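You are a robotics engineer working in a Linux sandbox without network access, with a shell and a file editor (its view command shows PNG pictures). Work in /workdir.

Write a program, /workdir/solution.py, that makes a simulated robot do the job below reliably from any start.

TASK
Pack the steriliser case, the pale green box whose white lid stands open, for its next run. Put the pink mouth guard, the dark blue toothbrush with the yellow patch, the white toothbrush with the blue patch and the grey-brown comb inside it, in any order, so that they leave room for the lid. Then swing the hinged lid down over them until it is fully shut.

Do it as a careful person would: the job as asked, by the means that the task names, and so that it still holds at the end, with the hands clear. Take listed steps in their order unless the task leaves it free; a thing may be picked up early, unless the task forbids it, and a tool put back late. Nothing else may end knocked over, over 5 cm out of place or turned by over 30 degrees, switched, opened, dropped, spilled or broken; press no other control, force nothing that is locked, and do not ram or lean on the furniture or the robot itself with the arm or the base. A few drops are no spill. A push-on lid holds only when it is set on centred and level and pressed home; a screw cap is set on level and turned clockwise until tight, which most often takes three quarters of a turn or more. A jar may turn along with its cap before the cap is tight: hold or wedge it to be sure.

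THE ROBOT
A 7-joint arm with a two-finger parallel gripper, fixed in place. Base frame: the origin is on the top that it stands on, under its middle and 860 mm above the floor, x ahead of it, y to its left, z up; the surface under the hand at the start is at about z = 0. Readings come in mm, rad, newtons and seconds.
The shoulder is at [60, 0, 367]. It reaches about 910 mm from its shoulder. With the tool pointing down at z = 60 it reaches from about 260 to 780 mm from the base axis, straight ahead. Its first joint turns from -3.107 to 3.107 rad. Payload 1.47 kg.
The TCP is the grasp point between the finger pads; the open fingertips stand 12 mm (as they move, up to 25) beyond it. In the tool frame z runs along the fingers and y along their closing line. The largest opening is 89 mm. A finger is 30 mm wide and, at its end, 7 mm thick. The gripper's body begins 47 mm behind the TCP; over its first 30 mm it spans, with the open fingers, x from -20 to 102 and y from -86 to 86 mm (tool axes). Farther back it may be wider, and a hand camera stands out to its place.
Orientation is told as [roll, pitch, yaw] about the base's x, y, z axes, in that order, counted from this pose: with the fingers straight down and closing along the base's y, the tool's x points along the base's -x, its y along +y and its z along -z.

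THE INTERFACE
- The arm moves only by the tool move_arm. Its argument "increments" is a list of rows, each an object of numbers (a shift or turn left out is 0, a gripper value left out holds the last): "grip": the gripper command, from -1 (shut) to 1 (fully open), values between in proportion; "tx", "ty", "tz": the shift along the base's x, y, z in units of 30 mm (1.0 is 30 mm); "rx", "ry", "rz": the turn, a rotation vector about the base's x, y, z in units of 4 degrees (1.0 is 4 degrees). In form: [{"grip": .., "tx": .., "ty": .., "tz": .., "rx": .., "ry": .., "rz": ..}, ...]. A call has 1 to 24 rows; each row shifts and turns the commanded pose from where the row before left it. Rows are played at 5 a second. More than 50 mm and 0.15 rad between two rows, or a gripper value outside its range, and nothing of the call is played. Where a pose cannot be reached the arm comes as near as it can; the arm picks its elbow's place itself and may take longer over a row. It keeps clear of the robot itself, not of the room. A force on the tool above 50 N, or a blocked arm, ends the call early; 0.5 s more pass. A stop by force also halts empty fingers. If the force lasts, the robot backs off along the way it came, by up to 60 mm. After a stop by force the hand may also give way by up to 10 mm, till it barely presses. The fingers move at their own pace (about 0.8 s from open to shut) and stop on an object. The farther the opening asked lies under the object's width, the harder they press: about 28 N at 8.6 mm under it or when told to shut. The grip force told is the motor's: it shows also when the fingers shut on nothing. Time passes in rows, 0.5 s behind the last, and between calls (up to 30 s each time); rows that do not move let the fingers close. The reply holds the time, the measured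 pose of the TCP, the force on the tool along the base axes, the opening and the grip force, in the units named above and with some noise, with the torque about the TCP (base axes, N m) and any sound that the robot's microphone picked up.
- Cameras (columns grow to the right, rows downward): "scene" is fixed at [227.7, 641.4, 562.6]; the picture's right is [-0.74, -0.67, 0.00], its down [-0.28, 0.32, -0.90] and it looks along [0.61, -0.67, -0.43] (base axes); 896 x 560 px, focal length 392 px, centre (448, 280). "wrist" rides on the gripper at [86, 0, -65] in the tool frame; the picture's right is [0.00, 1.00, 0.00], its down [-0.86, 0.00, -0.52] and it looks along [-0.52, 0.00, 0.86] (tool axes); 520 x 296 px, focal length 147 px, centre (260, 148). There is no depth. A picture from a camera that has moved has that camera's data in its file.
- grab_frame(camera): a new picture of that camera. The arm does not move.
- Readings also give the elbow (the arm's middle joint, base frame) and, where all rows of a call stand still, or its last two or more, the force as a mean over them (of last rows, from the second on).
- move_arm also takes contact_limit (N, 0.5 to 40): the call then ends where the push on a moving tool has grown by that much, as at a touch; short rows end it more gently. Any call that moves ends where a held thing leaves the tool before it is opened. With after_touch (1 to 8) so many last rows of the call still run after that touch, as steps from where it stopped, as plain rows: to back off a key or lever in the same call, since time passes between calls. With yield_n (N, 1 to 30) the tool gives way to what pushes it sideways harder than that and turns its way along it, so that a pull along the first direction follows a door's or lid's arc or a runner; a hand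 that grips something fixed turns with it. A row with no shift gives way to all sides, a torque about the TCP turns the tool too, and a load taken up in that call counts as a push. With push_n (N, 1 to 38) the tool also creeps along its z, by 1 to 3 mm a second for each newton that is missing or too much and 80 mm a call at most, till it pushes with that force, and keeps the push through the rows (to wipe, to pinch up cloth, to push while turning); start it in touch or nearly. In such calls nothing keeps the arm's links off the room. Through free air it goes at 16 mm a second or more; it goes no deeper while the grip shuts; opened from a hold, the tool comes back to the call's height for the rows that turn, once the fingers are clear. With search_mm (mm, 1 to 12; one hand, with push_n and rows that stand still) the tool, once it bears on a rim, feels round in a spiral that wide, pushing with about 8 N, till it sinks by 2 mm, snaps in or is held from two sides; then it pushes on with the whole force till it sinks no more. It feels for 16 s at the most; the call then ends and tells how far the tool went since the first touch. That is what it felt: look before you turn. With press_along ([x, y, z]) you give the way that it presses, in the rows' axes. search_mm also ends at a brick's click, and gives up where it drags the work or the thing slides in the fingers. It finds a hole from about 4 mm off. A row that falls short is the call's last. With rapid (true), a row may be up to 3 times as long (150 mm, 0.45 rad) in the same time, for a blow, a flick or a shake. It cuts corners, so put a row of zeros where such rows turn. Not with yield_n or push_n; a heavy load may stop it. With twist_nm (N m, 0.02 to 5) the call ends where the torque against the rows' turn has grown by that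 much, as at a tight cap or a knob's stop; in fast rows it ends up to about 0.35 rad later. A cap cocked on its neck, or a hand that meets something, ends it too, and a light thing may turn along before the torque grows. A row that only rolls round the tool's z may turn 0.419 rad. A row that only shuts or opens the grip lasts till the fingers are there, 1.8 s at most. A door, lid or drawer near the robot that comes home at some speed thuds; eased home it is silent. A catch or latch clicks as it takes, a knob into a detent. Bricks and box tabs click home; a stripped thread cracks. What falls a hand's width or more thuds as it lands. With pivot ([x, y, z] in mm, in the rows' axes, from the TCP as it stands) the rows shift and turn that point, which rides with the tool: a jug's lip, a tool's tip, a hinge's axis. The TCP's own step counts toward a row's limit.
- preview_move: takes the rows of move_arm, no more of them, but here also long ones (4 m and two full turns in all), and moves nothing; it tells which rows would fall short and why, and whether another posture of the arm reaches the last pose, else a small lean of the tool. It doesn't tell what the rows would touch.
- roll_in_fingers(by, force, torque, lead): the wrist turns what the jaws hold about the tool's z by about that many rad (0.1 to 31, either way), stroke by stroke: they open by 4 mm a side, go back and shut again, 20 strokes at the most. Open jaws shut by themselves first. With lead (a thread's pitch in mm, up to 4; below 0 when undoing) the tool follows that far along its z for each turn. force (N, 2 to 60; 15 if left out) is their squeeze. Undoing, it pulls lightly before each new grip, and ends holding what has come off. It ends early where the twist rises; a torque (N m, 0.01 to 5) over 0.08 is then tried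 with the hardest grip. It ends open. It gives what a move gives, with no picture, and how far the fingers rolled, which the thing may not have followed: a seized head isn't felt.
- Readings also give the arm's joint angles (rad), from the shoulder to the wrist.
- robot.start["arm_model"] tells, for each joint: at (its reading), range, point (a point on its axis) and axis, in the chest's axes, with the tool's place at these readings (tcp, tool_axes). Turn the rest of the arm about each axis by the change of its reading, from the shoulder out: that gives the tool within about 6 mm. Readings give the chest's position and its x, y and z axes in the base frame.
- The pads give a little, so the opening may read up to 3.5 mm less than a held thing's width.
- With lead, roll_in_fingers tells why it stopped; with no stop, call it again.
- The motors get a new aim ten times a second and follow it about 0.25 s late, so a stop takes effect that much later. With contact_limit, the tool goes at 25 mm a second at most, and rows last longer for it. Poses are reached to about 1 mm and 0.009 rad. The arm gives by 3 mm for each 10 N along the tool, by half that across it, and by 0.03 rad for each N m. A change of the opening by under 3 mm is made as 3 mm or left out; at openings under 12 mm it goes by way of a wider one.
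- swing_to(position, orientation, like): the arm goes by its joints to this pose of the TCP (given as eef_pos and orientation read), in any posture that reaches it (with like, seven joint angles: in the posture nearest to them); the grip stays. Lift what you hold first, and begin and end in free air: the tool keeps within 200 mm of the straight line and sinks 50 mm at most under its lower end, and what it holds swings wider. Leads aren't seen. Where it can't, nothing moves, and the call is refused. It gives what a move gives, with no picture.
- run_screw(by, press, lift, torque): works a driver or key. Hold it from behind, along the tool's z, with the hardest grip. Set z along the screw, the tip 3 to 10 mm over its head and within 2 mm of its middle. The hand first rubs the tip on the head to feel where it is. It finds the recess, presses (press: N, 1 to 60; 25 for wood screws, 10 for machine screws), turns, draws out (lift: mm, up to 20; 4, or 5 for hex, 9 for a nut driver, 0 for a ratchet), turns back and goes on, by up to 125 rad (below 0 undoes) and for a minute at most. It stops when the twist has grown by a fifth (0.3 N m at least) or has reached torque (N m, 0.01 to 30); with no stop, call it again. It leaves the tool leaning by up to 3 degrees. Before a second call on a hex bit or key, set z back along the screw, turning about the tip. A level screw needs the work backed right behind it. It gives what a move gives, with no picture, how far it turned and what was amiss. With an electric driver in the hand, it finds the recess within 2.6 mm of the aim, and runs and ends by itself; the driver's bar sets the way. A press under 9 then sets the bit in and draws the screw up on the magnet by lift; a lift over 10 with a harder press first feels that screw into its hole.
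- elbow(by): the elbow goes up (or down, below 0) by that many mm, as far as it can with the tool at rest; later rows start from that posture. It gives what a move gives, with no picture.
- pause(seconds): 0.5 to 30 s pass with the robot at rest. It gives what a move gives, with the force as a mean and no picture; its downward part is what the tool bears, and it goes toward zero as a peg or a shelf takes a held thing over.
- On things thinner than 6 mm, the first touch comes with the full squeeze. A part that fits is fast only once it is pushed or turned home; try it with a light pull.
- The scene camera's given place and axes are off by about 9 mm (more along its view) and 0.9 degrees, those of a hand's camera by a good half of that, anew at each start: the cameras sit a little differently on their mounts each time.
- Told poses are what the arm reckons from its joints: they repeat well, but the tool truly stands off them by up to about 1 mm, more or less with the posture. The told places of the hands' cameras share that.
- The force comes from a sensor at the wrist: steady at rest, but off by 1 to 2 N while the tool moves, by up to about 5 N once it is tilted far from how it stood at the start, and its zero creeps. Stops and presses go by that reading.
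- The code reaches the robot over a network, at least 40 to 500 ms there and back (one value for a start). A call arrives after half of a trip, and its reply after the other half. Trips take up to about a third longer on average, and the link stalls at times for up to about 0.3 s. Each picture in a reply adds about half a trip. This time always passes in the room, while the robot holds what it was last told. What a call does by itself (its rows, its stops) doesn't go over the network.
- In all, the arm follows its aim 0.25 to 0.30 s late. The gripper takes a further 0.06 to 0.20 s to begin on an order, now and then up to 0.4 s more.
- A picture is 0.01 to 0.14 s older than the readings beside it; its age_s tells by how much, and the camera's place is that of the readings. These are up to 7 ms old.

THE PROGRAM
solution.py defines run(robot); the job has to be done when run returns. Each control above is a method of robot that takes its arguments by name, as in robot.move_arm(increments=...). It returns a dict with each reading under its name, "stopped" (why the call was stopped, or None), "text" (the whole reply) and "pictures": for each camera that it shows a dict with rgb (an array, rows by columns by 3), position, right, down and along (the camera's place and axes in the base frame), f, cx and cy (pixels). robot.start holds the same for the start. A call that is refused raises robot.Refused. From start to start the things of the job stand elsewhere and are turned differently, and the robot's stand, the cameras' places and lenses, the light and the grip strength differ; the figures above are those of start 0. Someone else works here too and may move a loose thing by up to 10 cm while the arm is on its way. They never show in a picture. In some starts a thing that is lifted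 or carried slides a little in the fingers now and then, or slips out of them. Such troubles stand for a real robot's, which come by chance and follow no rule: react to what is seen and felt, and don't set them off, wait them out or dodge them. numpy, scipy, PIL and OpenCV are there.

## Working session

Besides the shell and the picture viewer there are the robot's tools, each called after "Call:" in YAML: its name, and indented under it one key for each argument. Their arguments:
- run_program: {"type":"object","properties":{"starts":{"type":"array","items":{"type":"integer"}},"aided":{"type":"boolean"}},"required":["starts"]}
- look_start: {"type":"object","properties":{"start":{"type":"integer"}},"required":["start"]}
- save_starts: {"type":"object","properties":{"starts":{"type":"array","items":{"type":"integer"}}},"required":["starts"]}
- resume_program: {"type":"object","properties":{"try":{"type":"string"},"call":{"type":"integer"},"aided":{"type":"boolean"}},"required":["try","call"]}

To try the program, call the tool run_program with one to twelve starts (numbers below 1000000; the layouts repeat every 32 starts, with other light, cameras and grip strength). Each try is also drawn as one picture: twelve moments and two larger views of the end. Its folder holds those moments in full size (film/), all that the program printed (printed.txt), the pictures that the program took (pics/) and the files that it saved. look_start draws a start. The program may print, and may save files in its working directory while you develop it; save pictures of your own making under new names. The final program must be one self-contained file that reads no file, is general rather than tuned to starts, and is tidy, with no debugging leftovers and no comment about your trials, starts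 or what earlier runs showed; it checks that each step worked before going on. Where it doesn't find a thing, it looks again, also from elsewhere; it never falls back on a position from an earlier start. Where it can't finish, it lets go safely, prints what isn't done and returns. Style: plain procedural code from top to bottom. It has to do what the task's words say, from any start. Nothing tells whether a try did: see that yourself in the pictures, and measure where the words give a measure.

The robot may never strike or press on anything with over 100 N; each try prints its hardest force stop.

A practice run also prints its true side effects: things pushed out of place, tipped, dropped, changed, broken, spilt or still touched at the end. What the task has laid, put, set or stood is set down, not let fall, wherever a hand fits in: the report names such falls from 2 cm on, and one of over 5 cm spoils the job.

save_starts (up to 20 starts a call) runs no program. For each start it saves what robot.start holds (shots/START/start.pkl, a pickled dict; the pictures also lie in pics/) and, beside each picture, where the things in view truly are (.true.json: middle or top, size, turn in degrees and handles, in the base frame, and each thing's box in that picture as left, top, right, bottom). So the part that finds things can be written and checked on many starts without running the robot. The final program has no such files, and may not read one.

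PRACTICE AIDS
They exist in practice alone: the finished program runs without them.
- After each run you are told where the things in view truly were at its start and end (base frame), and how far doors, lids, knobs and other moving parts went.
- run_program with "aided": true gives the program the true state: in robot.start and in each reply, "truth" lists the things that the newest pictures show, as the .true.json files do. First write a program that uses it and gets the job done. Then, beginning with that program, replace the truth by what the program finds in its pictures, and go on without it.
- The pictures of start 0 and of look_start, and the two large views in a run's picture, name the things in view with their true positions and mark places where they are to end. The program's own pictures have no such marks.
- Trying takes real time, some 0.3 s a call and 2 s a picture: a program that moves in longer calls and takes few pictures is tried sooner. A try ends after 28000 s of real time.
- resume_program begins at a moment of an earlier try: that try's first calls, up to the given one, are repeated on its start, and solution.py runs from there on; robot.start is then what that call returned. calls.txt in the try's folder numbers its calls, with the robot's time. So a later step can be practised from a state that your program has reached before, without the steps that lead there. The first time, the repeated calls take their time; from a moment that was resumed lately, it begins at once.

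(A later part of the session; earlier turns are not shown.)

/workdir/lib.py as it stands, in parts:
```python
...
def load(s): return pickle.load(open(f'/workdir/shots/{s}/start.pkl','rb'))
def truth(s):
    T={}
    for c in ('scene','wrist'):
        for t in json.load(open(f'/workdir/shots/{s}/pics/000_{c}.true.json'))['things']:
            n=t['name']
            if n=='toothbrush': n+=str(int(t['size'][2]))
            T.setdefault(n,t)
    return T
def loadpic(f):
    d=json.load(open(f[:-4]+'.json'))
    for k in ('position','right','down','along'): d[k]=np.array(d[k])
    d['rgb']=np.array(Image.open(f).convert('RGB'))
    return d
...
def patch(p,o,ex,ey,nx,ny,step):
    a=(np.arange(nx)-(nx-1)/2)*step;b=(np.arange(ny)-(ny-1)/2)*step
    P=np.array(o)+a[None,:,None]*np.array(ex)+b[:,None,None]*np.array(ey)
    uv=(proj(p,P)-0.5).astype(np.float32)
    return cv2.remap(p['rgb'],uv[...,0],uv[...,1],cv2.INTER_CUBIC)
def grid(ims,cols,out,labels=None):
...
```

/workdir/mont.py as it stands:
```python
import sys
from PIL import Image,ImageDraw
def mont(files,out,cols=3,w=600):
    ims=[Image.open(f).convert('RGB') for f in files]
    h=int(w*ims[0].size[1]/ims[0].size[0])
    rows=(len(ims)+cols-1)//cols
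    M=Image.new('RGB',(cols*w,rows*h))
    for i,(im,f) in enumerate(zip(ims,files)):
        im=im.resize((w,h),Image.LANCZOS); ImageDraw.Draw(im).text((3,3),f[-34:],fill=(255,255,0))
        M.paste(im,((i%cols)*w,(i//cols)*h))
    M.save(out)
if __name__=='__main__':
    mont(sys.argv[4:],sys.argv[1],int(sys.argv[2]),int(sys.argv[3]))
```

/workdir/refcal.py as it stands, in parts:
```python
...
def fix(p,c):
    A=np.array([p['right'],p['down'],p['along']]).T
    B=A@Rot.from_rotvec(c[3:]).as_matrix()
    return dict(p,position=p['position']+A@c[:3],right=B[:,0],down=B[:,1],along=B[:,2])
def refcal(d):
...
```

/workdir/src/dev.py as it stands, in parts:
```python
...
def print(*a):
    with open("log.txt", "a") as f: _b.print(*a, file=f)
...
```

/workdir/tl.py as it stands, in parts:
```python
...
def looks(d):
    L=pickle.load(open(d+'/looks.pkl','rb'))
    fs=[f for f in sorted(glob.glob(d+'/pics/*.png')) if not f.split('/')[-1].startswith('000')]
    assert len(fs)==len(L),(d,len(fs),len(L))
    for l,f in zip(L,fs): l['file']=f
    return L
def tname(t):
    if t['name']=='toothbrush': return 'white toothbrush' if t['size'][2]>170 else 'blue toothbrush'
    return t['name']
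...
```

```bash
cd /workdir; python -c "
from tl import *
for d in sorted(glob.glob('runs/008*'))+['runs/006_start4']:
    try: L=looks(d)
    except Exception as e: print(d,'ERR'); continue
    print(d,[(l['file'][-13:-10],l['stage'][:9]) for l in L if l['camera']=='wrist'])
"; python mont.py v/m.jpg 3 520 runs/008_start5/pics/*wrist.png
```

```text
runs/008_start0 [('004', 'survey'), ('007', 'survey'), ('010', 'survey'), ('012', 'case'), ('016', 'hover com'), ('025', 'carry com'), ('034', 'laid comb'), ('038', 'hover blu'), ('046', 'lost blue'), ('049', 'hover blu'), ('057', 'carry blu'), ('065', 'laid blue'), ('070', 'hover whi'), ('078', 'carry whi'), ('086', 'laid whit'), ('091', 'hover mou'), ('100', 'carry mou'), ('108', 'laid mout'), ('110', 'lid'), ('123', 'end')]
runs/008_start10 [('004', 'survey'), ('007', 'survey'), ('010', 'survey'), ('012', 'case'), ('016', 'hover com'), ('026', 'lost comb'), ('029', 'hover blu'), ('039', 'carry blu'), ('048', 'laid blue'), ('053', 'hover whi'), ('061', 'carry whi'), ('069', 'laid whit'), ('073', 'hover mou'), ('083', 'lost mout'), ('086', 'hover mou'), ('095', 'lost mout'), ('100', 'hover mou'), ('108', 'lost mout'), ('112', 'hover mou'), ('122', 'lost mout'), ('124', 'lid'), ('136', 'end')]
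runs/008_start16 [('004', 'survey'), ('007', 'survey'), ('010', 'survey'), ('012', 'case'), ('017', 'hover com'), ('026', 'lost comb'), ('030', 'hover com'), ('037', 'lost comb'), ('041', 'hover com'), ('049', 'carry com'), ('059', 'laid comb'), ('063', 'hover blu'), ('071', 'carry blu'), ('079', 'laid blue'), ('083', 'hover whi'), ('091', 'carry whi'), ('099', 'laid whit'), ('103', 'hover mou'), ('110', 'carry mou'), ('119', 'laid mout'), ('121', 'lid'), ('133', 'end')]
runs/008_start25 ERR
runs/008_start30 [('004', 'survey'), ('007', 'survey'), ('010', 'survey'), ('012', 'case'), ('016', 'hover com'), ('024', 'carry com'), ('032', 'laid comb'), ('036', 'hover blu'), ('044', 'carry blu'), ('053', 'laid blue'), ('056', 'hover whi'), ('065', 'carry whi'), ('073', 'laid whit'), ('077', 'hover mou'), ('085', 'carry mou'), ('093', 'laid mout'), ('095', 'lid'), ('108', 'end')]
runs/008_start5 [('004', 'survey'), ('007', 'survey'), ('010', 'survey'), ('012', 'case'), ('016', 'hover com'), ('026', 'carry com'), ('036', 'laid comb'), ('040', 'hover blu'), ('049', 'carry blu'), ('059', 'laid blue'), ('063', 'hover whi'), ('071', 'carry whi'), ('079', 'laid whit'), ('083', 'hover mou'), ('092', 'carry mou'), ('100', 'laid mout'), ('102', 'lid'), ('115', 'end')]
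runs/008_start6 [('004', 'survey'), ('007', 'survey'), ('010', 'survey'), ('012', 'case'), ('018', 'hover com'), ('027', 'carry com'), ('037', 'laid comb'), ('041', 'hover blu'), ('049', 'carry blu'), ('058', 'laid blue'), ('062', 'hover whi'), ('071', 'carry whi'), ('079', 'laid whit'), ('083', 'hover mou'), ('091', 'lost mout'), ('094', 'hover mou'), ('102', 'lost mout'), ('107', 'hover mou'), ('115', 'lost mout'), ('118', 'hover mou'), ('126', 'carry mou'), ('131', 'lost mout'), ('133', 'lid'), ('145', 'end')]
runs/008_start7 [('004', 'survey'), ('007', 'survey'), ('010', 'survey'), ('012', 'case'), ('016', 'hover com'), ('026', 'lost comb'), ('029', 'hover blu'), ('038', 'lost blue'), ('041', 'hover blu'), ('050', 'carry blu'), ('059', 'laid blue'), ('062', 'hover whi'), ('071', 'carry whi'), ('079', 'laid whit'), ('083', 'hover mou'), ('094', 'lost mout'), ('097', 'hover mou'), ('105', 'carry mou'), ('113', 'laid mout'), ('115', 'lid'), ('128', 'end')]
runs/006_start4 [('004', 'survey'), ('007', 'survey'), ('010', 'survey'), ('012', 'case'), ('016', 'hover com'), ('025', 'carry com'), ('033', 'laid comb'), ('038', 'hover blu'), ('046', 'carry blu'), ('055', 'laid blue'), ('059', 'hover whi'), ('067', 'carry whi'), ('075', 'laid whit'), ('080', 'hover mou'), ('090', 'lost mout'), ('093', 'hover mou'), ('102', 'carry mou'), ('110', 'laid mout'), ('114', 'lid'), ('126', 'end')]
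```

View /workdir/v/m.jpg

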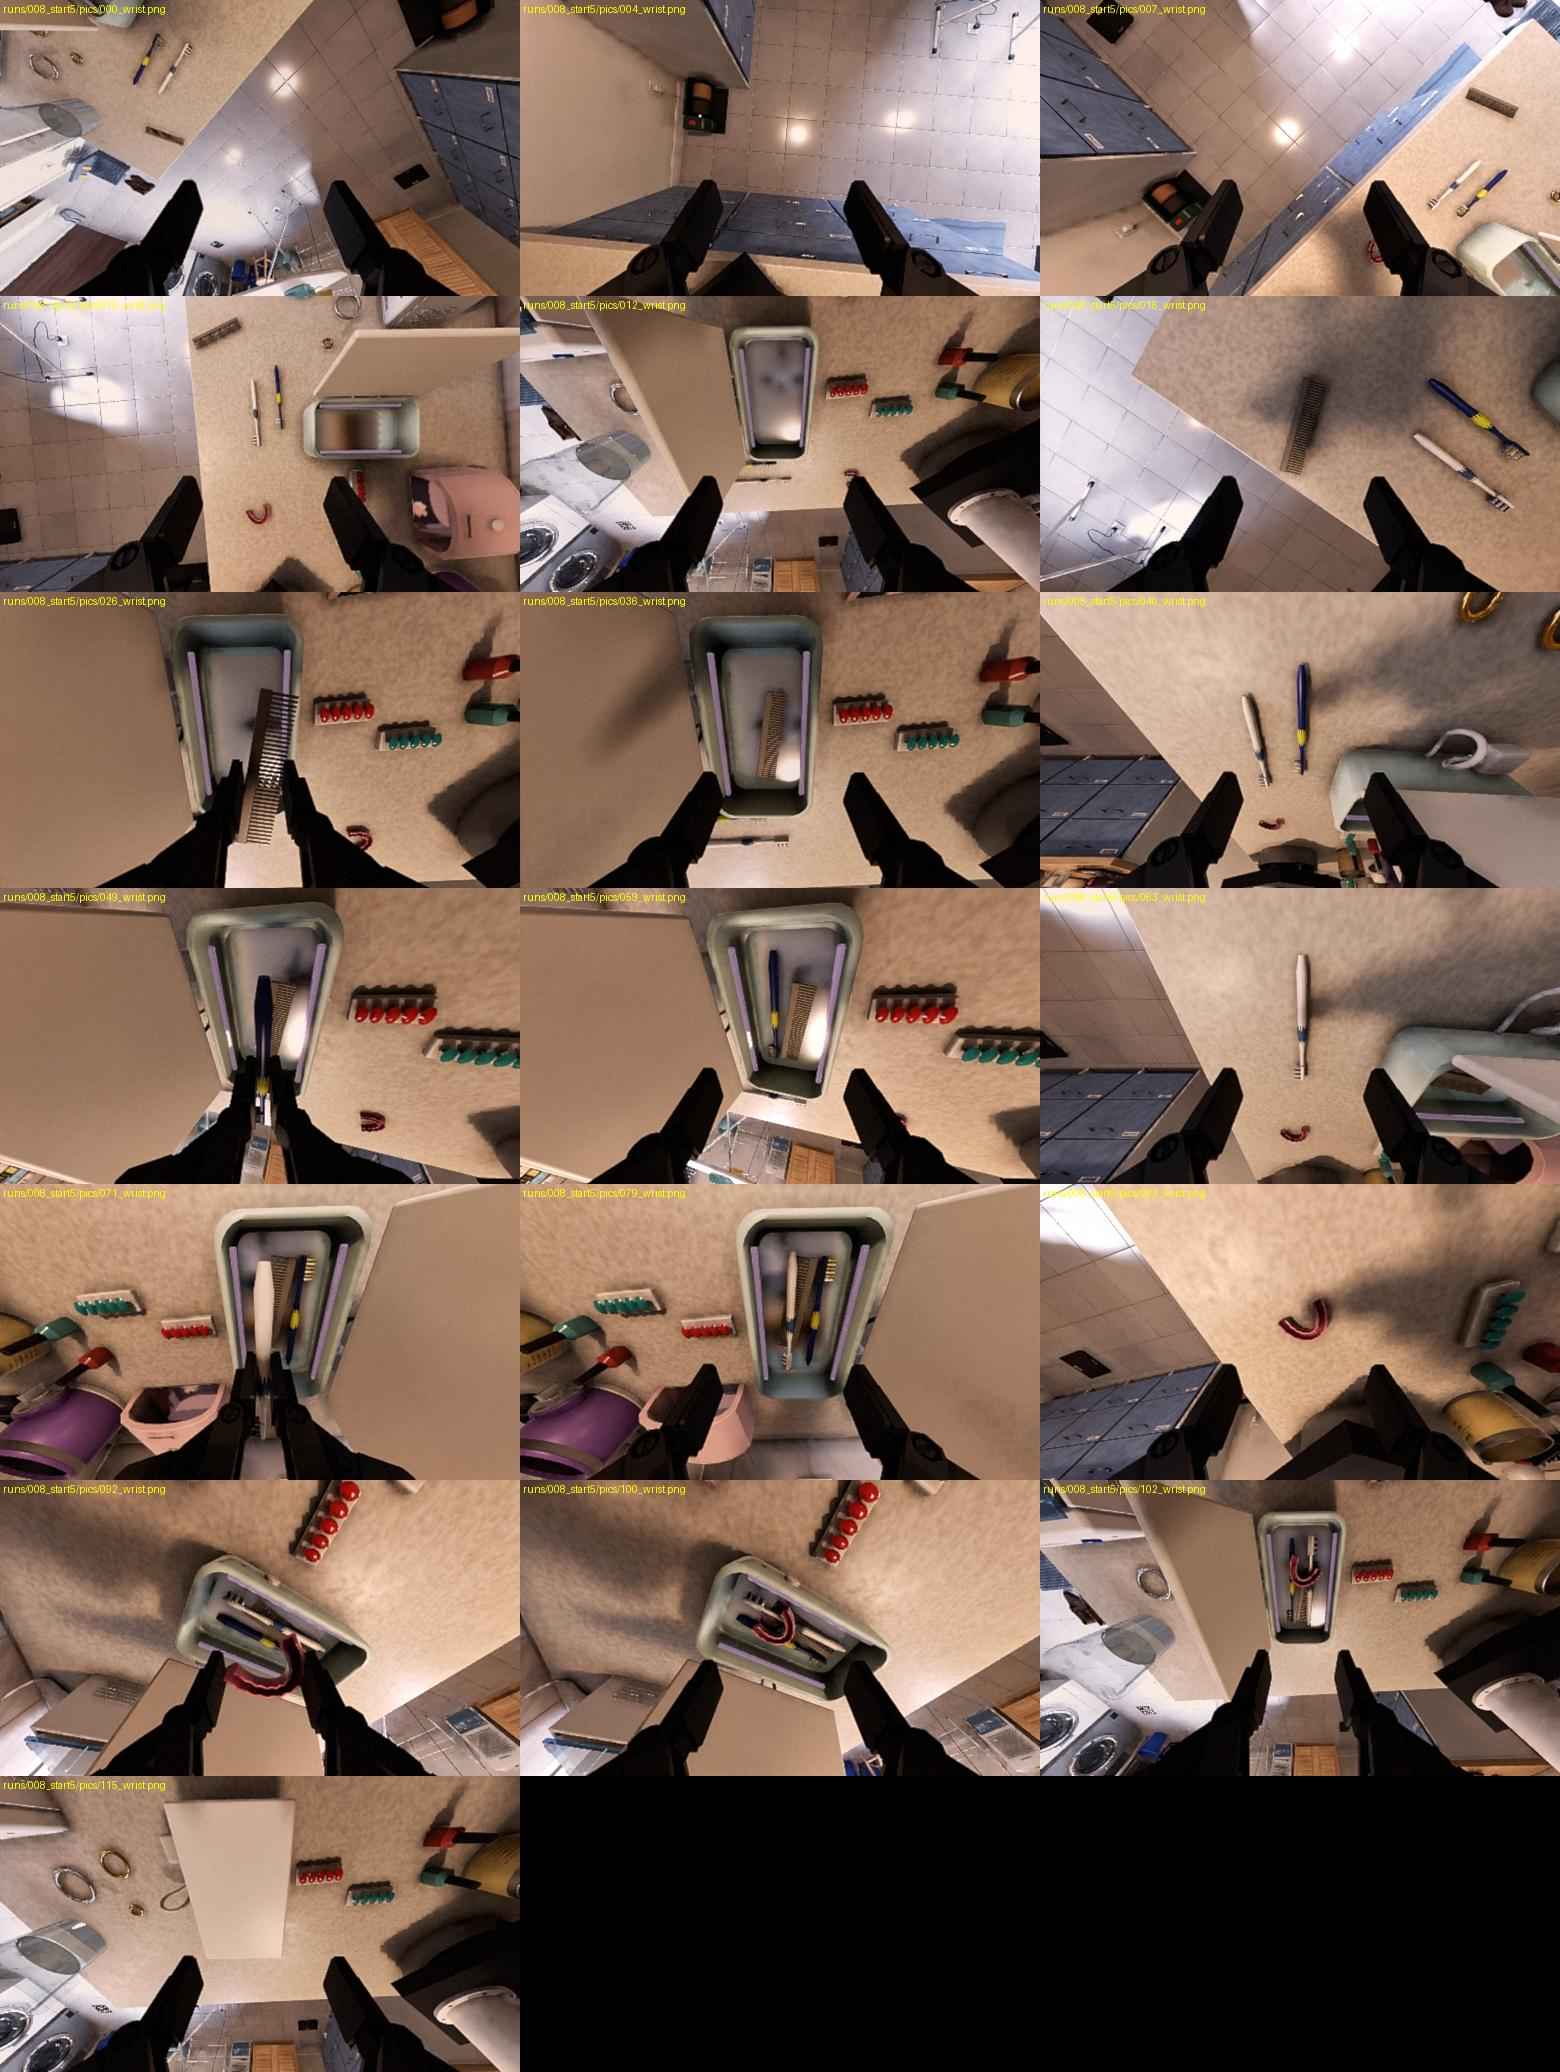

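```bash
cd /workdir; cat > ds.py <<'E'
from refcal import *
def runs(pats=('006_start4','008_start0','008_start5','008_start6','008_start7','008_start10','008_start16','008_start30')):
    return [d for p in pats for d in sorted(glob.glob('runs/'+p))]
def Rz(a): return Rot.from_euler('z',a,degrees=True).as_matrix()
H={'comb':6,'mouth guard':12}
def tpose(t):
    c=np.array(t['centre'],float)
    if t['name']=='toothbrush':
        R=Rz(t['yaw']+92); return c-[0,0,6]-2*R[:,1],R
    return c-[0,0,H[t['name']]/2],Rz(t['yaw'])
NAMES=['comb','blue toothbrush','white toothbrush','mouth guard']
E
python - <<'E'
from ds import *
ims=[]
for d in runs():
    c=refcal(d); L=looks(d)
    for n in NAMES:
        l=[l for l in L if l['stage']=='hover '+n][0]
        t=[t for t in l['truth'] if tname(t)==n][0]
        o,R=tpose(t); p=fix(loadpic(l['file']),c)
        a=patch(p,o+[0,0,6],R[:,0],-R[:,1],400,130,.5)
        best=None
        for l in L:
            if l['stage']=='survey' and l['camera']=='wrist':
                for t in l['truth']:
                    if tname(t)==n:
                        p=fix(loadpic(l['file']),c); o,R=tpose(t); dd=np.linalg.norm(p['position']-o)
                        if best is None or dd<best[0]: best=(dd,patch(p,o+[0,0,6],R[:,0],-R[:,1],400,110,.5))
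        ims.append(np.vstack([a,best[1]]) if best else a)
grid(ims,4,'v/m.jpg')
print(t)
E
```

```text
runs/008_start6 3976 886 0.28 [  4.5   1.2 -15.4] [-0.45 -0.09 -0.38]
{'name': 'teal gel nail stand', 'centre': [-21.0, -233.0, 13.0], 'size': [80.0, 32.0, 26.0], 'yaw': 135.0, 'tilt': 0, 'foot_top_z': [0.0, 26.0]}
```

View /workdir/v/m.jpg

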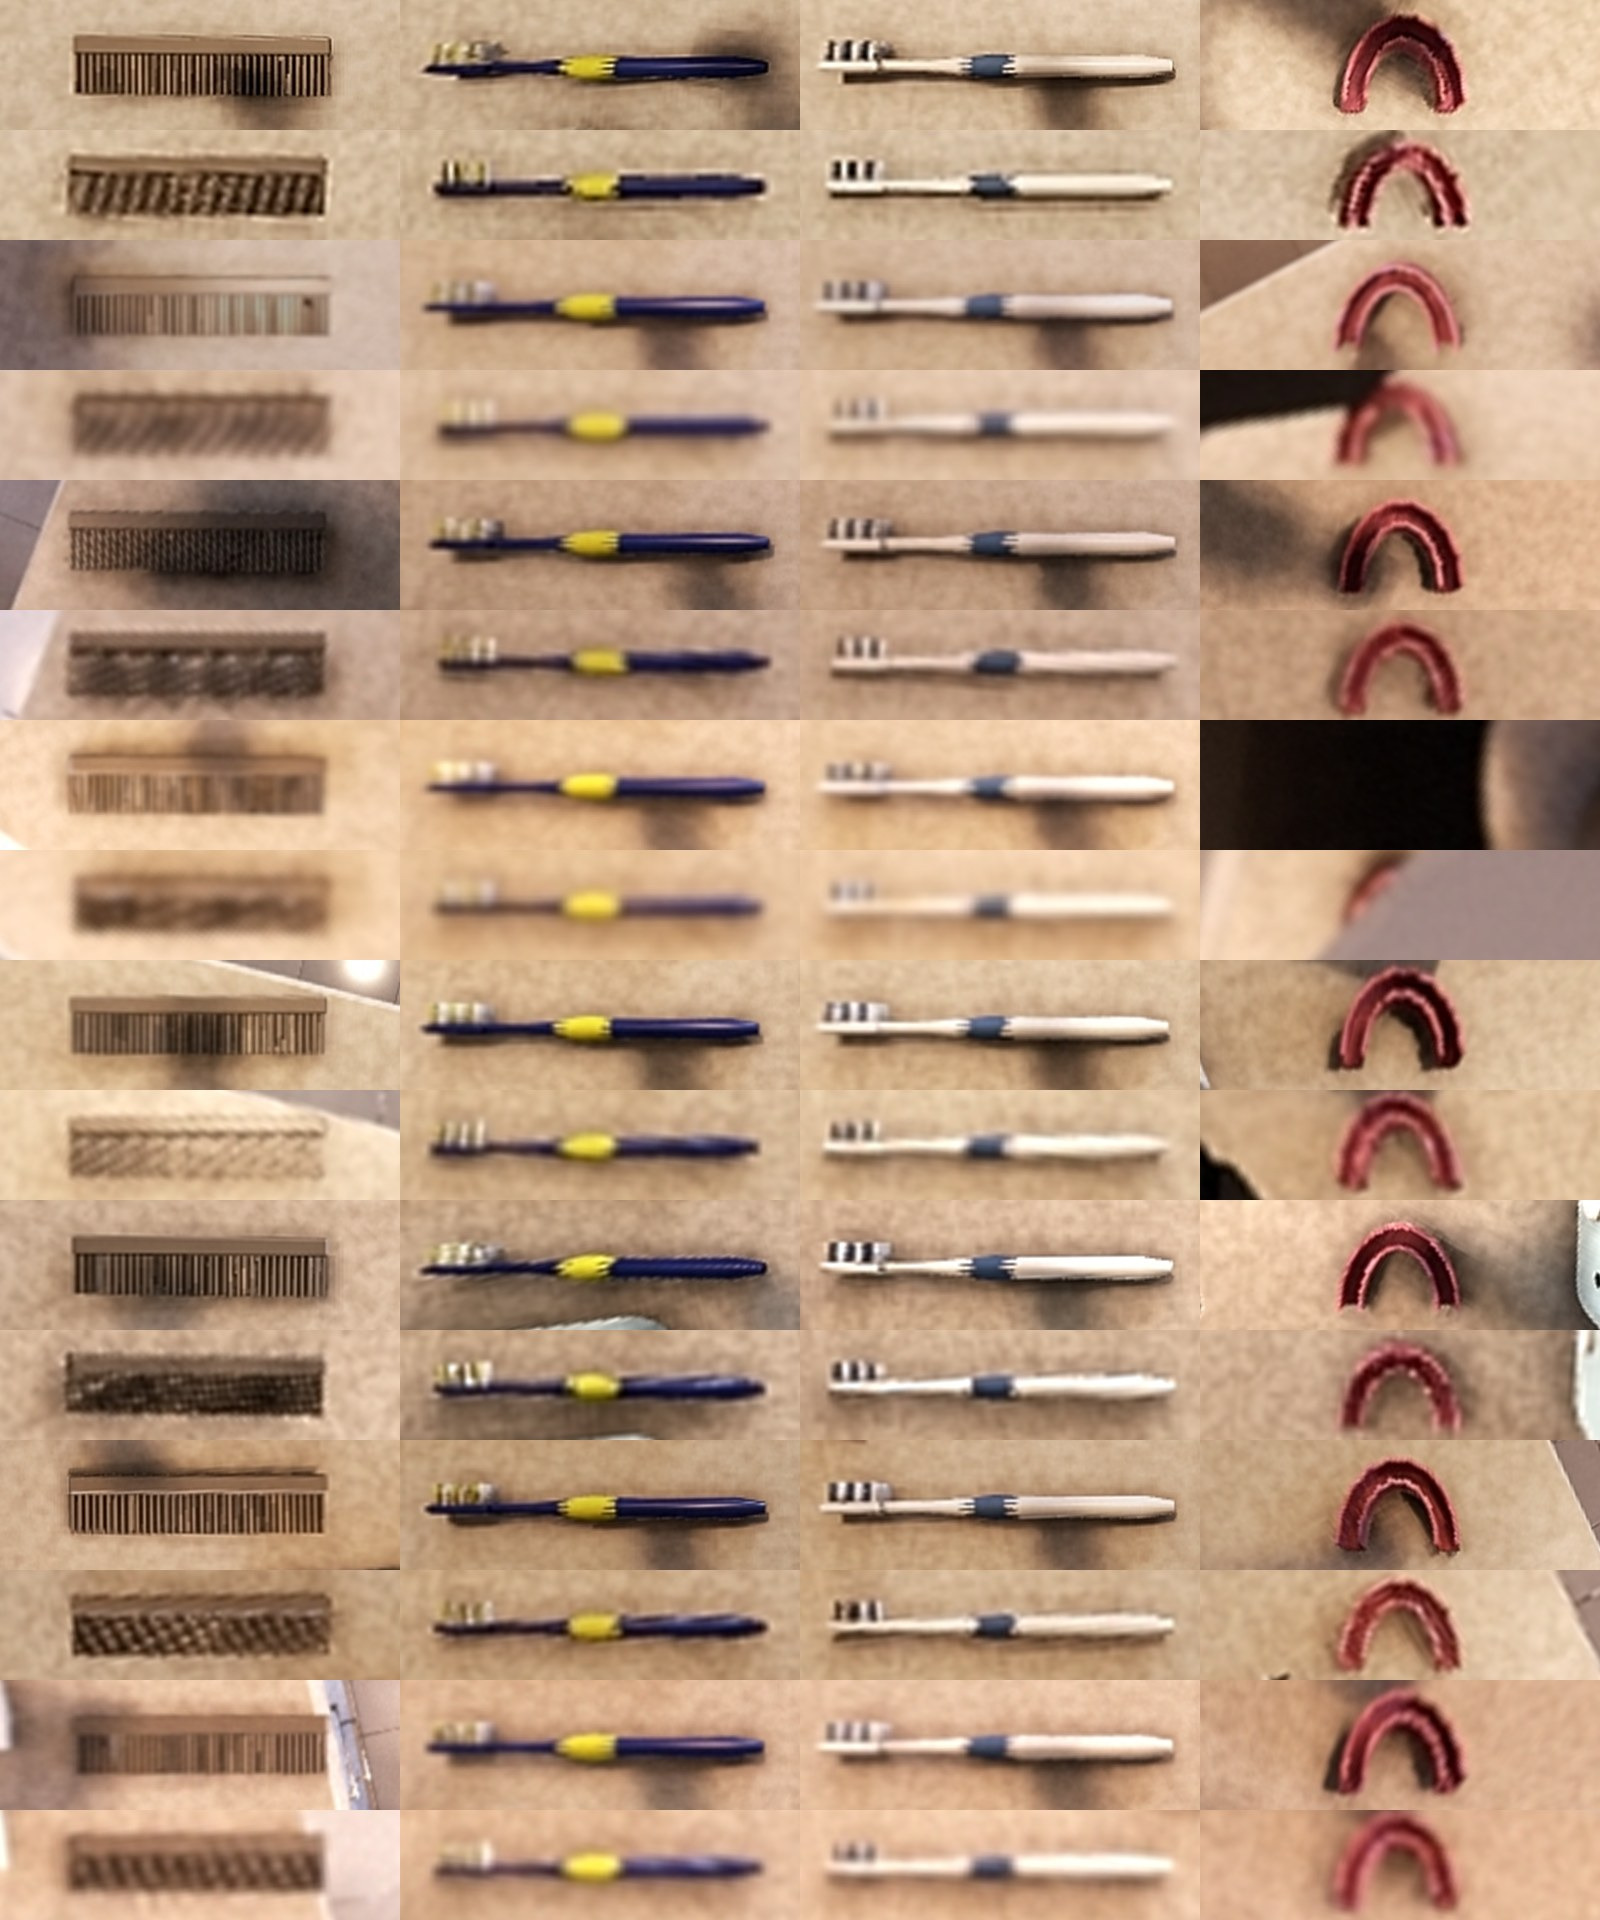

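```bash
cd /workdir; cat runs/008_start25/calls.txt | cut -c1-600; python - <<'E'
from lib import *
for s in range(32):
    st=load(s); print(s,st['eef_pos'],np.round(st['orientation'],2),np.round(st['joint angles'],1),np.round(st['elbow']))
print(st['arm_model']['range'])
E
```

```text
0 [414.8, -25.5, 348.9] [0. 0. 0.] [ 1.3 -1.  -1.   2.3 -0.8  1.5 -2.5] [  43. -230.  555.]
1 [367.3, 113.8, 416.9] [0. 0. 0.] [ 1.1 -0.6 -0.6  2.2 -0.3  1.5 -2.5] [  24. -137.  629.]
2 [372.9, 274.4, 405.6] [0. 0. 0.] [ 0.7 -0.2  0.   2.   0.   1.3 -2.4] [ 50.  -5. 664.]
3 [342.6, 311.4, 444.1] [0. 0. 0.] [ 0.7 -0.2  0.1  1.9  0.   1.4 -2.3] [ 51.   1. 665.]
4 [356.3, -57.3, 422.4] [0. 0. 0.] [ 1.2 -1.1 -0.8  2.2 -0.7  1.8 -2.5] [   2. -241.  533.]
5 [458.5, -138.1, 406.4] [-0.  0.  0.] [-1.  -0.2  0.6  2.   0.1  1.3  2.7] [ 69.  37. 662.]
6 [270.5, -375.4, 416.8] [0. 0. 0.] [-1.1 -0.2  0.1  2.   0.   1.3  2.1] [ 64.  -1. 665.]
7 [360.4, -268.5, 442.4] [0. 0. 0.] [-0.8 -0.3  0.   2.   0.   1.4  2.4] [ 45.  18. 664.]
8 [372.5, 120.6, 383.6] [0. 0. 0.] [ 1.2 -0.6 -0.6  2.3 -0.4  1.4 -2.4] [  35. -141.  628.]
9 [231.1, 452.2, 418.6] [0. 0. 0.] [ 1.1  0.   0.1  1.8 -0.   1.4 -1.9] [ 80.  53. 659.]
10 [377.3, 363.9, 397.7] [0. 0. 0.] [ 0.7  0.   0.1  1.8 -0.   1.3 -2.3] [ 97.  42. 659.]
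11 [282.7, -224.6, 379.5] [ 0.  0. -0.] [-0.9 -0.6  0.1  2.4  0.1  1.3  2.3] [ -4.  91. 643.]
12 [470.0, 41.5, 349.9] [ 0.  0. -0.] [ 1.5 -0.7 -1.1  2.2 -0.6  1.3 -2.5] [  98. -168.  610.]
13 [382.9, 84.4, 381.1] [0. 0. 0.] [ 1.2 -0.7 -0.7  2.3 -0.5  1.4 -2.4] [  37. -165.  614.]
14 [457.1, -74.6, 388.4] [0. 0. 0.] [-1.7 -0.8  1.1  2.1  0.7  1.5  2.3] [129. 192. 584.]
15 [391.4, 15.4, 404.1] [0. 0. 0.] [ 1.2 -0.9 -0.8  2.2 -0.6  1.6 -2.5] [  32. -202.  583.]
16 [217.5, 427.2, 431.1] [ 0. -0.  0.] [ 1.1 -0.1  0.1  1.8  0.   1.4 -1.9] [ 67.  27. 663.]
17 [473.9, -40.0, 432.0] [0. 0. 0.] [ 1.4 -0.7 -1.1  1.9 -0.6  1.6 -2.7] [  79. -179.  604.]
18 [420.2, -176.4, 352.4] [0. 0. 0.] [-0.9 -0.3  0.4  2.2  0.1  1.2  2.6] [ 59.  41. 662.]
19 [393.2, 243.4, 357.7] [0. 0. 0.] [ 0.7 -0.2 -0.1  2.2 -0.   1.2 -2.5] [ 56. -10. 664.]
20 [447.6, -118.0, 368.7] [0. 0. 0.] [-1.8 -0.8  1.1  2.1  0.7  1.5  2.2] [148. 183. 584.]
21 [332.2, 399.1, 435.7] [0. 0. 0.] [ 0.9  0.   0.1  1.7 -0.   1.4 -2.2] [ 92.  47. 659.]
22 [343.0, 310.3, 408.3] [0. 0. 0.] [ 0.7 -0.2  0.1  2.   0.   1.3 -2.3] [ 50.  -1. 665.]
23 [389.3, -42.8, 448.9] [0. 0. 0.] [-1.4 -0.9  0.8  2.1  0.6  1.7  2.4] [ 67. 206. 581.]
24 [126.0, 370.0, 434.9] [ 0. -0.  0.] [ 1.3 -0.4  0.1  2.1  0.   1.4 -1.8] [ 39. -48. 660.]
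25 [-14.9, -514.2, 400.9] [0. 0. 0.] [-1.7  0.1 -0.   1.7  0.   1.3  1.4] [ 48. -92. 650.]
26 [306.1, -398.4, 376.4] [ 0.  0. -0.] [-1.  -0.   0.   1.9  0.   1.2  2.1] [ 83. -37. 661.]
27 [360.4, 394.0, 396.2] [-0.  0.  0.] [ 0.8  0.1  0.1  1.8 -0.   1.3 -2.2] [103.  54. 657.]
28 [193.2, 309.0, 370.3] [ 0.  0. -0.] [ 0.9 -0.5  0.2  2.4  0.1  1.3 -2.1] [ -1. -69. 650.]
29 [366.7, 139.0, 401.8] [ 0. -0.  0.] [ 1.1 -0.6 -0.5  2.3 -0.3  1.4 -2.4] [  29. -122.  637.]
30 [265.9, -395.5, 401.1] [0. 0. 0.] [-1.1 -0.1  0.   2.   0.   1.3  2. ] [ 70. -16. 664.]
31 [448.7, 40.2, 374.2] [ 0.  0. -0.] [ 1.5 -0.8 -1.   2.2 -0.6  1.5 -2.5] [  89. -187.  597.]
[[-3.05433, 3.05433], [-2.02458, 2.05949], [-3.05433, 3.05433], [-0.05236, 3.15905], [-3.05433, 3.05433], [-1.65806, 3.10669], [-3.05433, 3.05433]]cat: runs/008_start25/calls.txt: No such file or directory
```

```bash
cd /workdir; ls -R runs/008_start25 | head -30; cat runs/008_start25/log.txt runs/008_start25/printed.txt; head -12 runs/008_start6/log.txt; head -8 runs/008_start6/calls.txt | cut -c1-300
```

```text
runs/008_start25:
film
film.png
pics
printed.txt
solution.py

runs/008_start25/film:
00_0s.png
01_0s.png
02_0s.png
03_0s.png
04_0s.png
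05_0s.png
06_0s.png
07_0s.png
08_0s.png
09_0s.png
10_0s.png
11_0s.png

runs/008_start25/pics:
000_scene.json
000_scene.png
000_wrist.json
000_wrist.png
Traceback (most recent call last):
  File "solution.py", line 520, in run
    survey(job)
    ~~~~~~^^^^^
  File "solution.py", line 292, in survey
    if not unfold(job, survey_pose(job, a0)): raise Unfinished("swing")
                                              ^^^^^^^^^^^^^^^^^^^^^^^^^
<run_path>.Unfinished: swing
   t3 survey p[256, -349, 289] e0.8 w88.8 F[0.2, -0.3, 0.2] q[-0.5, -0.6, -0.7, 2.8, -0.9, 0.4, 0.6]  
   t7 survey p[316, 307, 290] e0.7 w88.8 F[0.2, -0.1, 0.3] q[0.9, -0.5, -0.1, 2.8, -0.1, 0.3, 0.1]  
   t12 survey p[460, -1, 290] e1.0 w88.8 F[0.1, 0.0, 0.4] q[0.2, -0.5, -0.3, 2.8, -0.3, 0.3, 0.2]  
   t15 survey p[317, -307, 290] e0.7 w88.8 F[0.2, -0.3, 0.3] q[-0.5, -0.5, -0.4, 2.8, -0.6, 0.3, 0.4]  
   t19 case p[407, -273, 265] e0.5 w88.8 F[0.1, -0.3, 0.1] q[-0.4, -0.0, -0.3, 2.3, -0.0, 0.9, 1.3]  
  grasp comb (array([0., 0.]), 0, 3, 0, 0) 0.4 twist 25
   t27 hover comb p[585, 89, 150] e1.5 w88.8 F[0.1, 0.1, 0.2] q[0.0, 0.5, 0.2, 2.0, -0.1, 0.7, -0.4]  
   t28 hover comb p[585, 88, 112] e2.0 w88.8 F[0.4, 0.1, 0.3] q[0.0, 0.5, 0.1, 2.0, -0.1, 0.6, -0.4]  
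   t31 grasp comb p[585, 89, 56] e1.0 w48.5 F[0.1, 0.0, 0.3] q[0.0, 0.7, 0.1, 2.0, -0.1, 0.5, -0.3]  
   t34 grasp comb p[584, 89, 26] e1.6 w48.5 F[0.3, -0.3, 0.1] q[0.1, 0.7, 0.1, 1.9, -0.2, 0.5, -0.3]  
   t36 grasp comb p[585, 89, 27] e0.9 w30.0 F[0.5, -0.4, 0.6] q[0.1, 0.7, 0.1, 1.9, -0.2, 0.5, -0.3]  
   t38 grasp comb p[585, 90, 67] e1.2 w30.0 F[0.3, 0.1, -0.5] q[0.0, 0.6, 0.1, 2.0, -0.1, 0.5, -0.3]  
1 2.6 s swing_to
2 7.4 s move_arm
3 7.9 s grab_frame
4 8.7 s grab_frame
5 11.9 s move_arm
6 12.4 s grab_frame
7 15.4 s move_arm
8 16.0 s grab_framecat: runs/008_start25/log.txt: No such file or directory
```

```bash
cd /workdir; python - <<'E'
from lib import *
import collections
S=collections.OrderedDict()
for s in range(32):
    for n,t in truth(s).items():
        if 'size' in t: S.setdefault(n,[]).append((t['size'],t['foot_top_z']))
for n,v in S.items(): print(n,len(v),v[0])
print(truth(0)['UV steriliser lid']); print([ (n,t) for n,t in truth(0).items() if 'size' not in t and n!='UV steriliser lid'])
E
python tl.py 008_start5 008_start7 008_start10 008_start16 008_start0| cut -c1-220; grep -n "comb" runs/008_start16/log.txt | cut -c1-170 | head -24
```

```text
mouth guard 32 ([60.0, 42.0, 12.0], [0.0, 12.0])
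UV steriliser 32 ([230.0, 130.0, 70.0], [0.0, 76.0])
toothbrush165 32 ([12.0, 18.0, 165.0], [-1.0, 12.0])
toothbrush172 32 ([12.0, 18.0, 172.0], [-1.0, 12.0])
comb 32 ([130.0, 30.0, 6.0], [0.0, 6.0])
red gel nail stand 14 ([80.0, 32.0, 26.0], [0.0, 26.0])
teal gel nail stand 6 ([80.0, 32.0, 26.0], [0.0, 26.0])
UV steriliser plug 7 ([36.0, 40.0, 43.0], [0.0, 43.0])
sun lotion bottle 2 ([64.0, 38.0, 182.0], [590.0, 772.0])
make-up remover bottle 3 ([64.0, 38.0, 167.0], [590.0, 757.0])
sonic fluid bottle 2 ([64.0, 38.0, 152.0], [590.0, 742.0])
face wash bottle 2 ([64.0, 51.0, 138.0], [590.0, 728.0])
nail lamp 8 ([190.0, 136.0, 92.0], [0.0, 92.0])
nail lamp plug 6 ([36.0, 40.0, 43.0], [110.0, 150.0])
foot bath bottle 1 ([64.0, 38.0, 182.0], [590.0, 772.0])
gold ring 6 ([29.0, 25.0, 6.0], [0.0, 6.0])
brass hoop 4 ([50.0, 43.0, 6.0], [0.0, 6.0])
water jug 3 ([173.0, 120.0, 145.0], [0.0, 145.0])
nail polish bottle 4 ([29.0, 29.0, 72.0], [0.0, 72.0])
wax tin 1 ([86.0, 86.0, 70.0], [0.0, 70.0])
wax warmer 1 ([156.0, 166.0, 115.0], [0.0, 115.0])
{'name': 'UV steriliser lid', 'centre': [622.0, -306.0, 147.0], 'handles': [[640.0, -306.0, 214.0]], 'moves': 'turns', 'axis': [0.11, 0.99, -0.03], 'pivot': [602.0, -306.0, 76.0], 'now': 103.5, 'shut_open': [0.0, 105.0], 'box': [554, 229, 609, 306]}
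[('UV steriliser start button', {'name': 'UV steriliser start button', 'centre': [464.0, -337.0, 39.0], 'handles': [[461.0, -336.0, 39.0]], 'moves': 'slides', 'axis': [0.99, -0.11, 0.0], 'now': -0.0, 'shut_open': [0.0, 3.0], 'box': [640, 313, 646, 321]})]
runs/008_start5
  026 45 carry comb  | comb (186, -474, 121, -150, 10, 107, 135) inhand [-3.  3. 29.]
  036 61 laid comb  | comb (197, -488, 21, -149, 0, 18, 24)
  049 85 carry blue toothbrush  | blue  (179, -493, 128, -65, 93, 117, 139) inhand [-11.  -3.  25.]
  059 102 laid blue toothbrush  | blue  (204, -524, 24, 126, 90, 17, 30) | comb (196, -488, 21, -149, 0, 18, 24) | lid (100.2,)
  071 124 carry white toothbrush  | white (172, -484, 130, -51, 90, 123, 136) inhand [-13.  -3.  20.]
  079 139 laid white toothbrush  | white (179, -492, 28, -50, 90, 17, 38)
  092 166 carry mouth guard  | mouth (155, -502, 134, -76, 0, 128, 140) inhand [-4.  6. 16.]
  100 179 laid mouth guard  | mouth (170, -521, 38, -77, 8, 28, 49) | white (178, -492, 28, -50, 90, 17, 38)
  115 215 end  | lid (-0.0,)
runs/008_start7
  025 39 lost comb  | comb (133, -499, 21, -79, 180, 18, 24)
  037 53 lost blue toothbrush  | blue  (365, -455, 6, -138, 90, -1, 12)
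  050 72 carry blue toothbrush  | blue  (148, -487, 130, 176, 90, 122, 138) inhand [-12.  -5.  19.]
  059 87 laid blue toothbrush  | blue  (113, -486, 24, 174, 88, 13, 36) | comb (136, -499, 21, -79, 180, 18, 24)
  071 107 carry white toothbrush  | white (151, -487, 130, 180, 90, 123, 137) inhand [-13.  -5.  20.]
  079 121 laid white toothbrush  | white (140, -487, 28, 177, 90, 17, 38) | comb (137, -499, 21, -79, 180, 18, 24) | lid (100.2,)
  093 140 lost mouth guard  | mouth (101, -191, 6, 19, 0, 0, 12)
  105 162 carry mouth guard  | mouth (131, -462, 131, 75, 1, 125, 137) inhand [-14.  -4.  21.]
  113 174 laid mouth guard  | mouth (122, -462, 38, 75, 7, 28, 47) | blue  (113, -487, 24, 174, 88, 13, 36) | white (143, -487, 28, 177, 90, 17, 38)
  128 210 end  | mouth (121, -462, 37, 75, 7, 28, 47) | comb (136, -499, 21, -79, 180, 18, 24) | lid (-0.0,)
runs/008_start10
  025 35 lost comb  | comb (447, 225, 48, 65, 24, 18, 78) | lid (100.1,)
  039 58 carry blue toothbrush  | blue  (393, 208, 125, 166, 92, 115, 134) inhand [-57.  -2.  33.]
  048 71 laid blue toothbrush  | blue  (407, 189, 45, 67, 73, 15, 75) | comb (442, 225, 47, 53, 24, 18, 76) | lid (100.3,)
  061 93 carry white toothbrush  | white (386, 209, 130, -45, 89, 122, 137) inhand [-10.  -4.  20.]
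  069 105 laid white toothbrush  | blue  (412, 184, 29, 136, 88, 19, 39) | white (399, 201, 24, -38, 90, 17, 30) | comb (443, 219, 21, 54, 0, 18, 24) | lid (100.4,)
  082 124 lost mouth guard  | mouth (192, 172, 6, -80, 180, 0, 12)
  094 139 lost mouth guard  | mouth (190, 179, 6, -77, 180, 0, 12)
runs/008_start16
  025 38 lost comb  | comb (545, 368, 3, -139, 0, 0, 6)
  049 76 carry comb  | comb (509, 71, 124, -53, 13, 107, 142) inhand [-3. -1. 30.]
  059 93 laid comb  | comb (498, 62, 29, -54, 8, 23, 34) | lid (98.6,)
  071 116 carry blue toothbrush  | blue  (501, 83, 133, -144, 90, 125, 141) inhand [-12.  -3.  20.]
  079 131 laid blue toothbrush  | UV st (481, 68, 39, 126, 3, 0, 77) | blue  (473, 64, 30, -54, 93, 21, 40) | comb (504, 67, 28, -48, 5, 23, 33) | lid (99.9,)
  091 154 carry white toothbrush  | white (504, 85, 134, -151, 89, 126, 141) inhand [-11.  -3.  20.]
  099 169 laid white toothbrush  | white (495, 78, 32, -144, 90, 22, 43) | comb (507, 71, 26, -47, 3, 22, 30) | lid (100.1,)
  110 194 carry mouth guard  | mouth (486, 102, 138, 65, 0, 132, 144) inhand [-6. -7. 16.]
  119 208 laid mouth guard  | mouth (437, 77, 31, 89, 19, 14, 48) | blue  (474, 64, 30, -5, 92, 20, 40) | white (496, 78, 32, -144, 90, 22, 43) | lid (100.6,)
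  133 245 end  | mouth (438, 79, 31, 89, 15, 16, 46) | UV st (482, 70, 38, 126, 2, 0, 77) | blue  (474, 66, 30, -54, 94, 19, 42) | white (496, 80, 31, -142, 91, 18, 44) | comb (507, 72, 25, -47, 2, 20, 30) | lid (-0.0,)
runs/008_start0
  025 39 carry comb  | comb (512, -279, 127, -96, 5, 118, 136) inhand [-1. -1. 26.]
  034 52 laid comb  | comb (528, -285, 24, -96, 2, 19, 29)
  057 83 carry blue toothbrush  | blue  (516, -295, 133, -30, 92, 124, 141) inhand [-43.  -2.  20.]
  065 96 laid blue toothbrush  | UV st (536, -299, 38, -96, 2, 0, 76) | blue  (551, -301, 27, -170, 91, 18, 35) | comb (524, -284, 24, -97, 2, 19, 29) | lid (104.5,)
  078 115 carry white toothbrush  | white (513, -296, 133, -162, 92, 124, 142) inhand [-11.  -2.  20.]
  086 128 laid white toothbrush  | blue  (551, -301, 27, -169, 91, 18, 35) | white (527, -299, 33, -178, 91, 24, 41) | lid (104.6,)
  100 154 carry mouth guard  | mouth (507, -321, 128, 147, 8, 117, 139) inhand [ 5. -7. 25.]
  108 164 laid mouth guard  | mouth (554, -321, 36, 160, 16, 21, 50) | blue  (551, -301, 27, -168, 91, 18, 35) | white (528, -300, 33, -176, 91, 24, 41) | lid (105.0,)
  123 196 end  | UV st (536, -299, 38, -97, 2, 0, 76) | blue  (551, -301, 27, -169, 91, 18, 35) | white (528, -300, 33, -179, 91, 24, 41) | comb (525, -284, 24, -97, 2, 19, 28) | lid (-0.0,)
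6:  grasp comb (array([0., 0.]), 0, 3, 0, 0) 0.0 twist 2
7:   t27 hover comb p[492, 347, 110] e0.3 w88.8 F[-0.1, -0.3, -0.3] q[0.7, 0.6, 0.0, 1.9, -0.0, 0.7, -0.0]  
8:   t30 grasp comb p[492, 346, 56] e0.7 w48.1 F[-0.3, 0.0, 0.0] q[0.7, 0.7, 0.0, 1.9, -0.0, 0.5, -0.0]  
9:   t33 grasp comb p[493, 347, 29] e3.7 w48.1 F[-0.1, -0.3, 0.5] q[0.7, 0.8, 0.0, 1.8, -0.0, 0.5, -0.0]  TOUCH
10:   t34 grasp comb p[492, 346, 29] e1.1 w48.1 F[-0.4, -0.2, 0.1] q[0.7, 0.8, 0.0, 1.9, -0.0, 0.5, -0.0]  
11:   t36 grasp comb p[492, 347, 111] e0.6 w48.1 F[-0.4, 0.1, -0.4] q[0.7, 0.6, 0.0, 1.9, -0.0, 0.7, -0.0]  
12:  RETRY comb
13:   t38 lost comb p[491, 346, 261] e1.4 w88.4 F[-0.1, -0.2, -0.6] q[0.6, 0.3, 0.0, 1.8, -0.0, 1.0, -0.0]  
14:  grasp comb (array([0., 0.]), 0, 3, 0, 0) 0.1 twist 4
15:   t44 hover comb p[546, 369, 112] e1.4 w88.4 F[0.0, 0.0, -0.2] q[0.6, 0.7, 0.0, 1.6, -0.0, 0.8, -0.0]  
16:   t46 grasp comb p[551, 373, 67] e13.2 w48.3 F[0.3, 1.5, 10.7] q[0.6, 0.8, 0.0, 1.6, -0.0, 0.6, -0.1]  
17:   t48 grasp comb p[551, 373, 66] e0.2 w48.3 F[0.7, 1.5, 11.0] q[0.6, 0.8, 0.0, 1.6, -0.0, 0.6, -0.1]  
18:   t49 grasp comb p[544, 367, 100] e12.6 w48.3 F[-0.2, -0.1, 0.0] q[0.6, 0.8, 0.0, 1.6, -0.0, 0.8, -0.1]  
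19:  RETRY comb
20:   t52 lost comb p[543, 367, 261] e1.0 w88.4 F[0.0, 0.0, -0.2] q[0.6, 0.5, 0.0, 1.5, -0.0, 1.1, -0.1]  
21:  grasp comb (array([0., 0.]), 0, 3, 32, 0) 9.7 twist 4
22:   t59 hover comb p[494, 324, 115] e0.8 w88.4 F[-0.2, -0.3, -0.9] q[1.0, 0.5, -0.2, 2.1, 2.0, 0.1, -1.9]  
23:   t61 grasp comb p[521, 347, 60] e0.3 w48.3 F[-0.3, -0.4, -0.9] q[1.0, 0.8, -0.3, 1.9, 2.1, 0.1, -2.0]  
24:   t65 grasp comb p[536, 358, 30] e1.2 w48.3 F[-0.1, 0.1, -0.9] q[1.0, 0.9, -0.3, 1.8, 2.1, 0.1, -1.9]  
25:   t67 grasp comb p[536, 359, 30] e0.5 w30.0 F[-0.2, -0.2, -0.5] q[1.0, 0.9, -0.3, 1.8, 2.1, 0.1, -1.9]  
26:   t70 grasp comb p[516, 344, 70] e1.3 w30.0 F[0.0, -0.4, -0.9] q[1.0, 0.7, -0.2, 1.9, 2.1, 0.1, -2.0]  
27:  release comb (0, 19, 0, array([-22.,  -8.,  65.]), np.float64(7.9), np.float64(25.0), 17)
28:   t76 carry comb p[514, 66, 154] e0.6 w30.0 F[0.3, 0.0, -0.2] q[0.4, 0.4, -0.4, 2.1, 0.5, 1.0, -2.5]  
29:   t79 lower comb p[500, 56, 144] e0.6 w30.0 F[0.4, -0.2, -0.4] q[0.4, 0.4, -0.4, 2.1, 0.5, 0.9, -2.5]  
```

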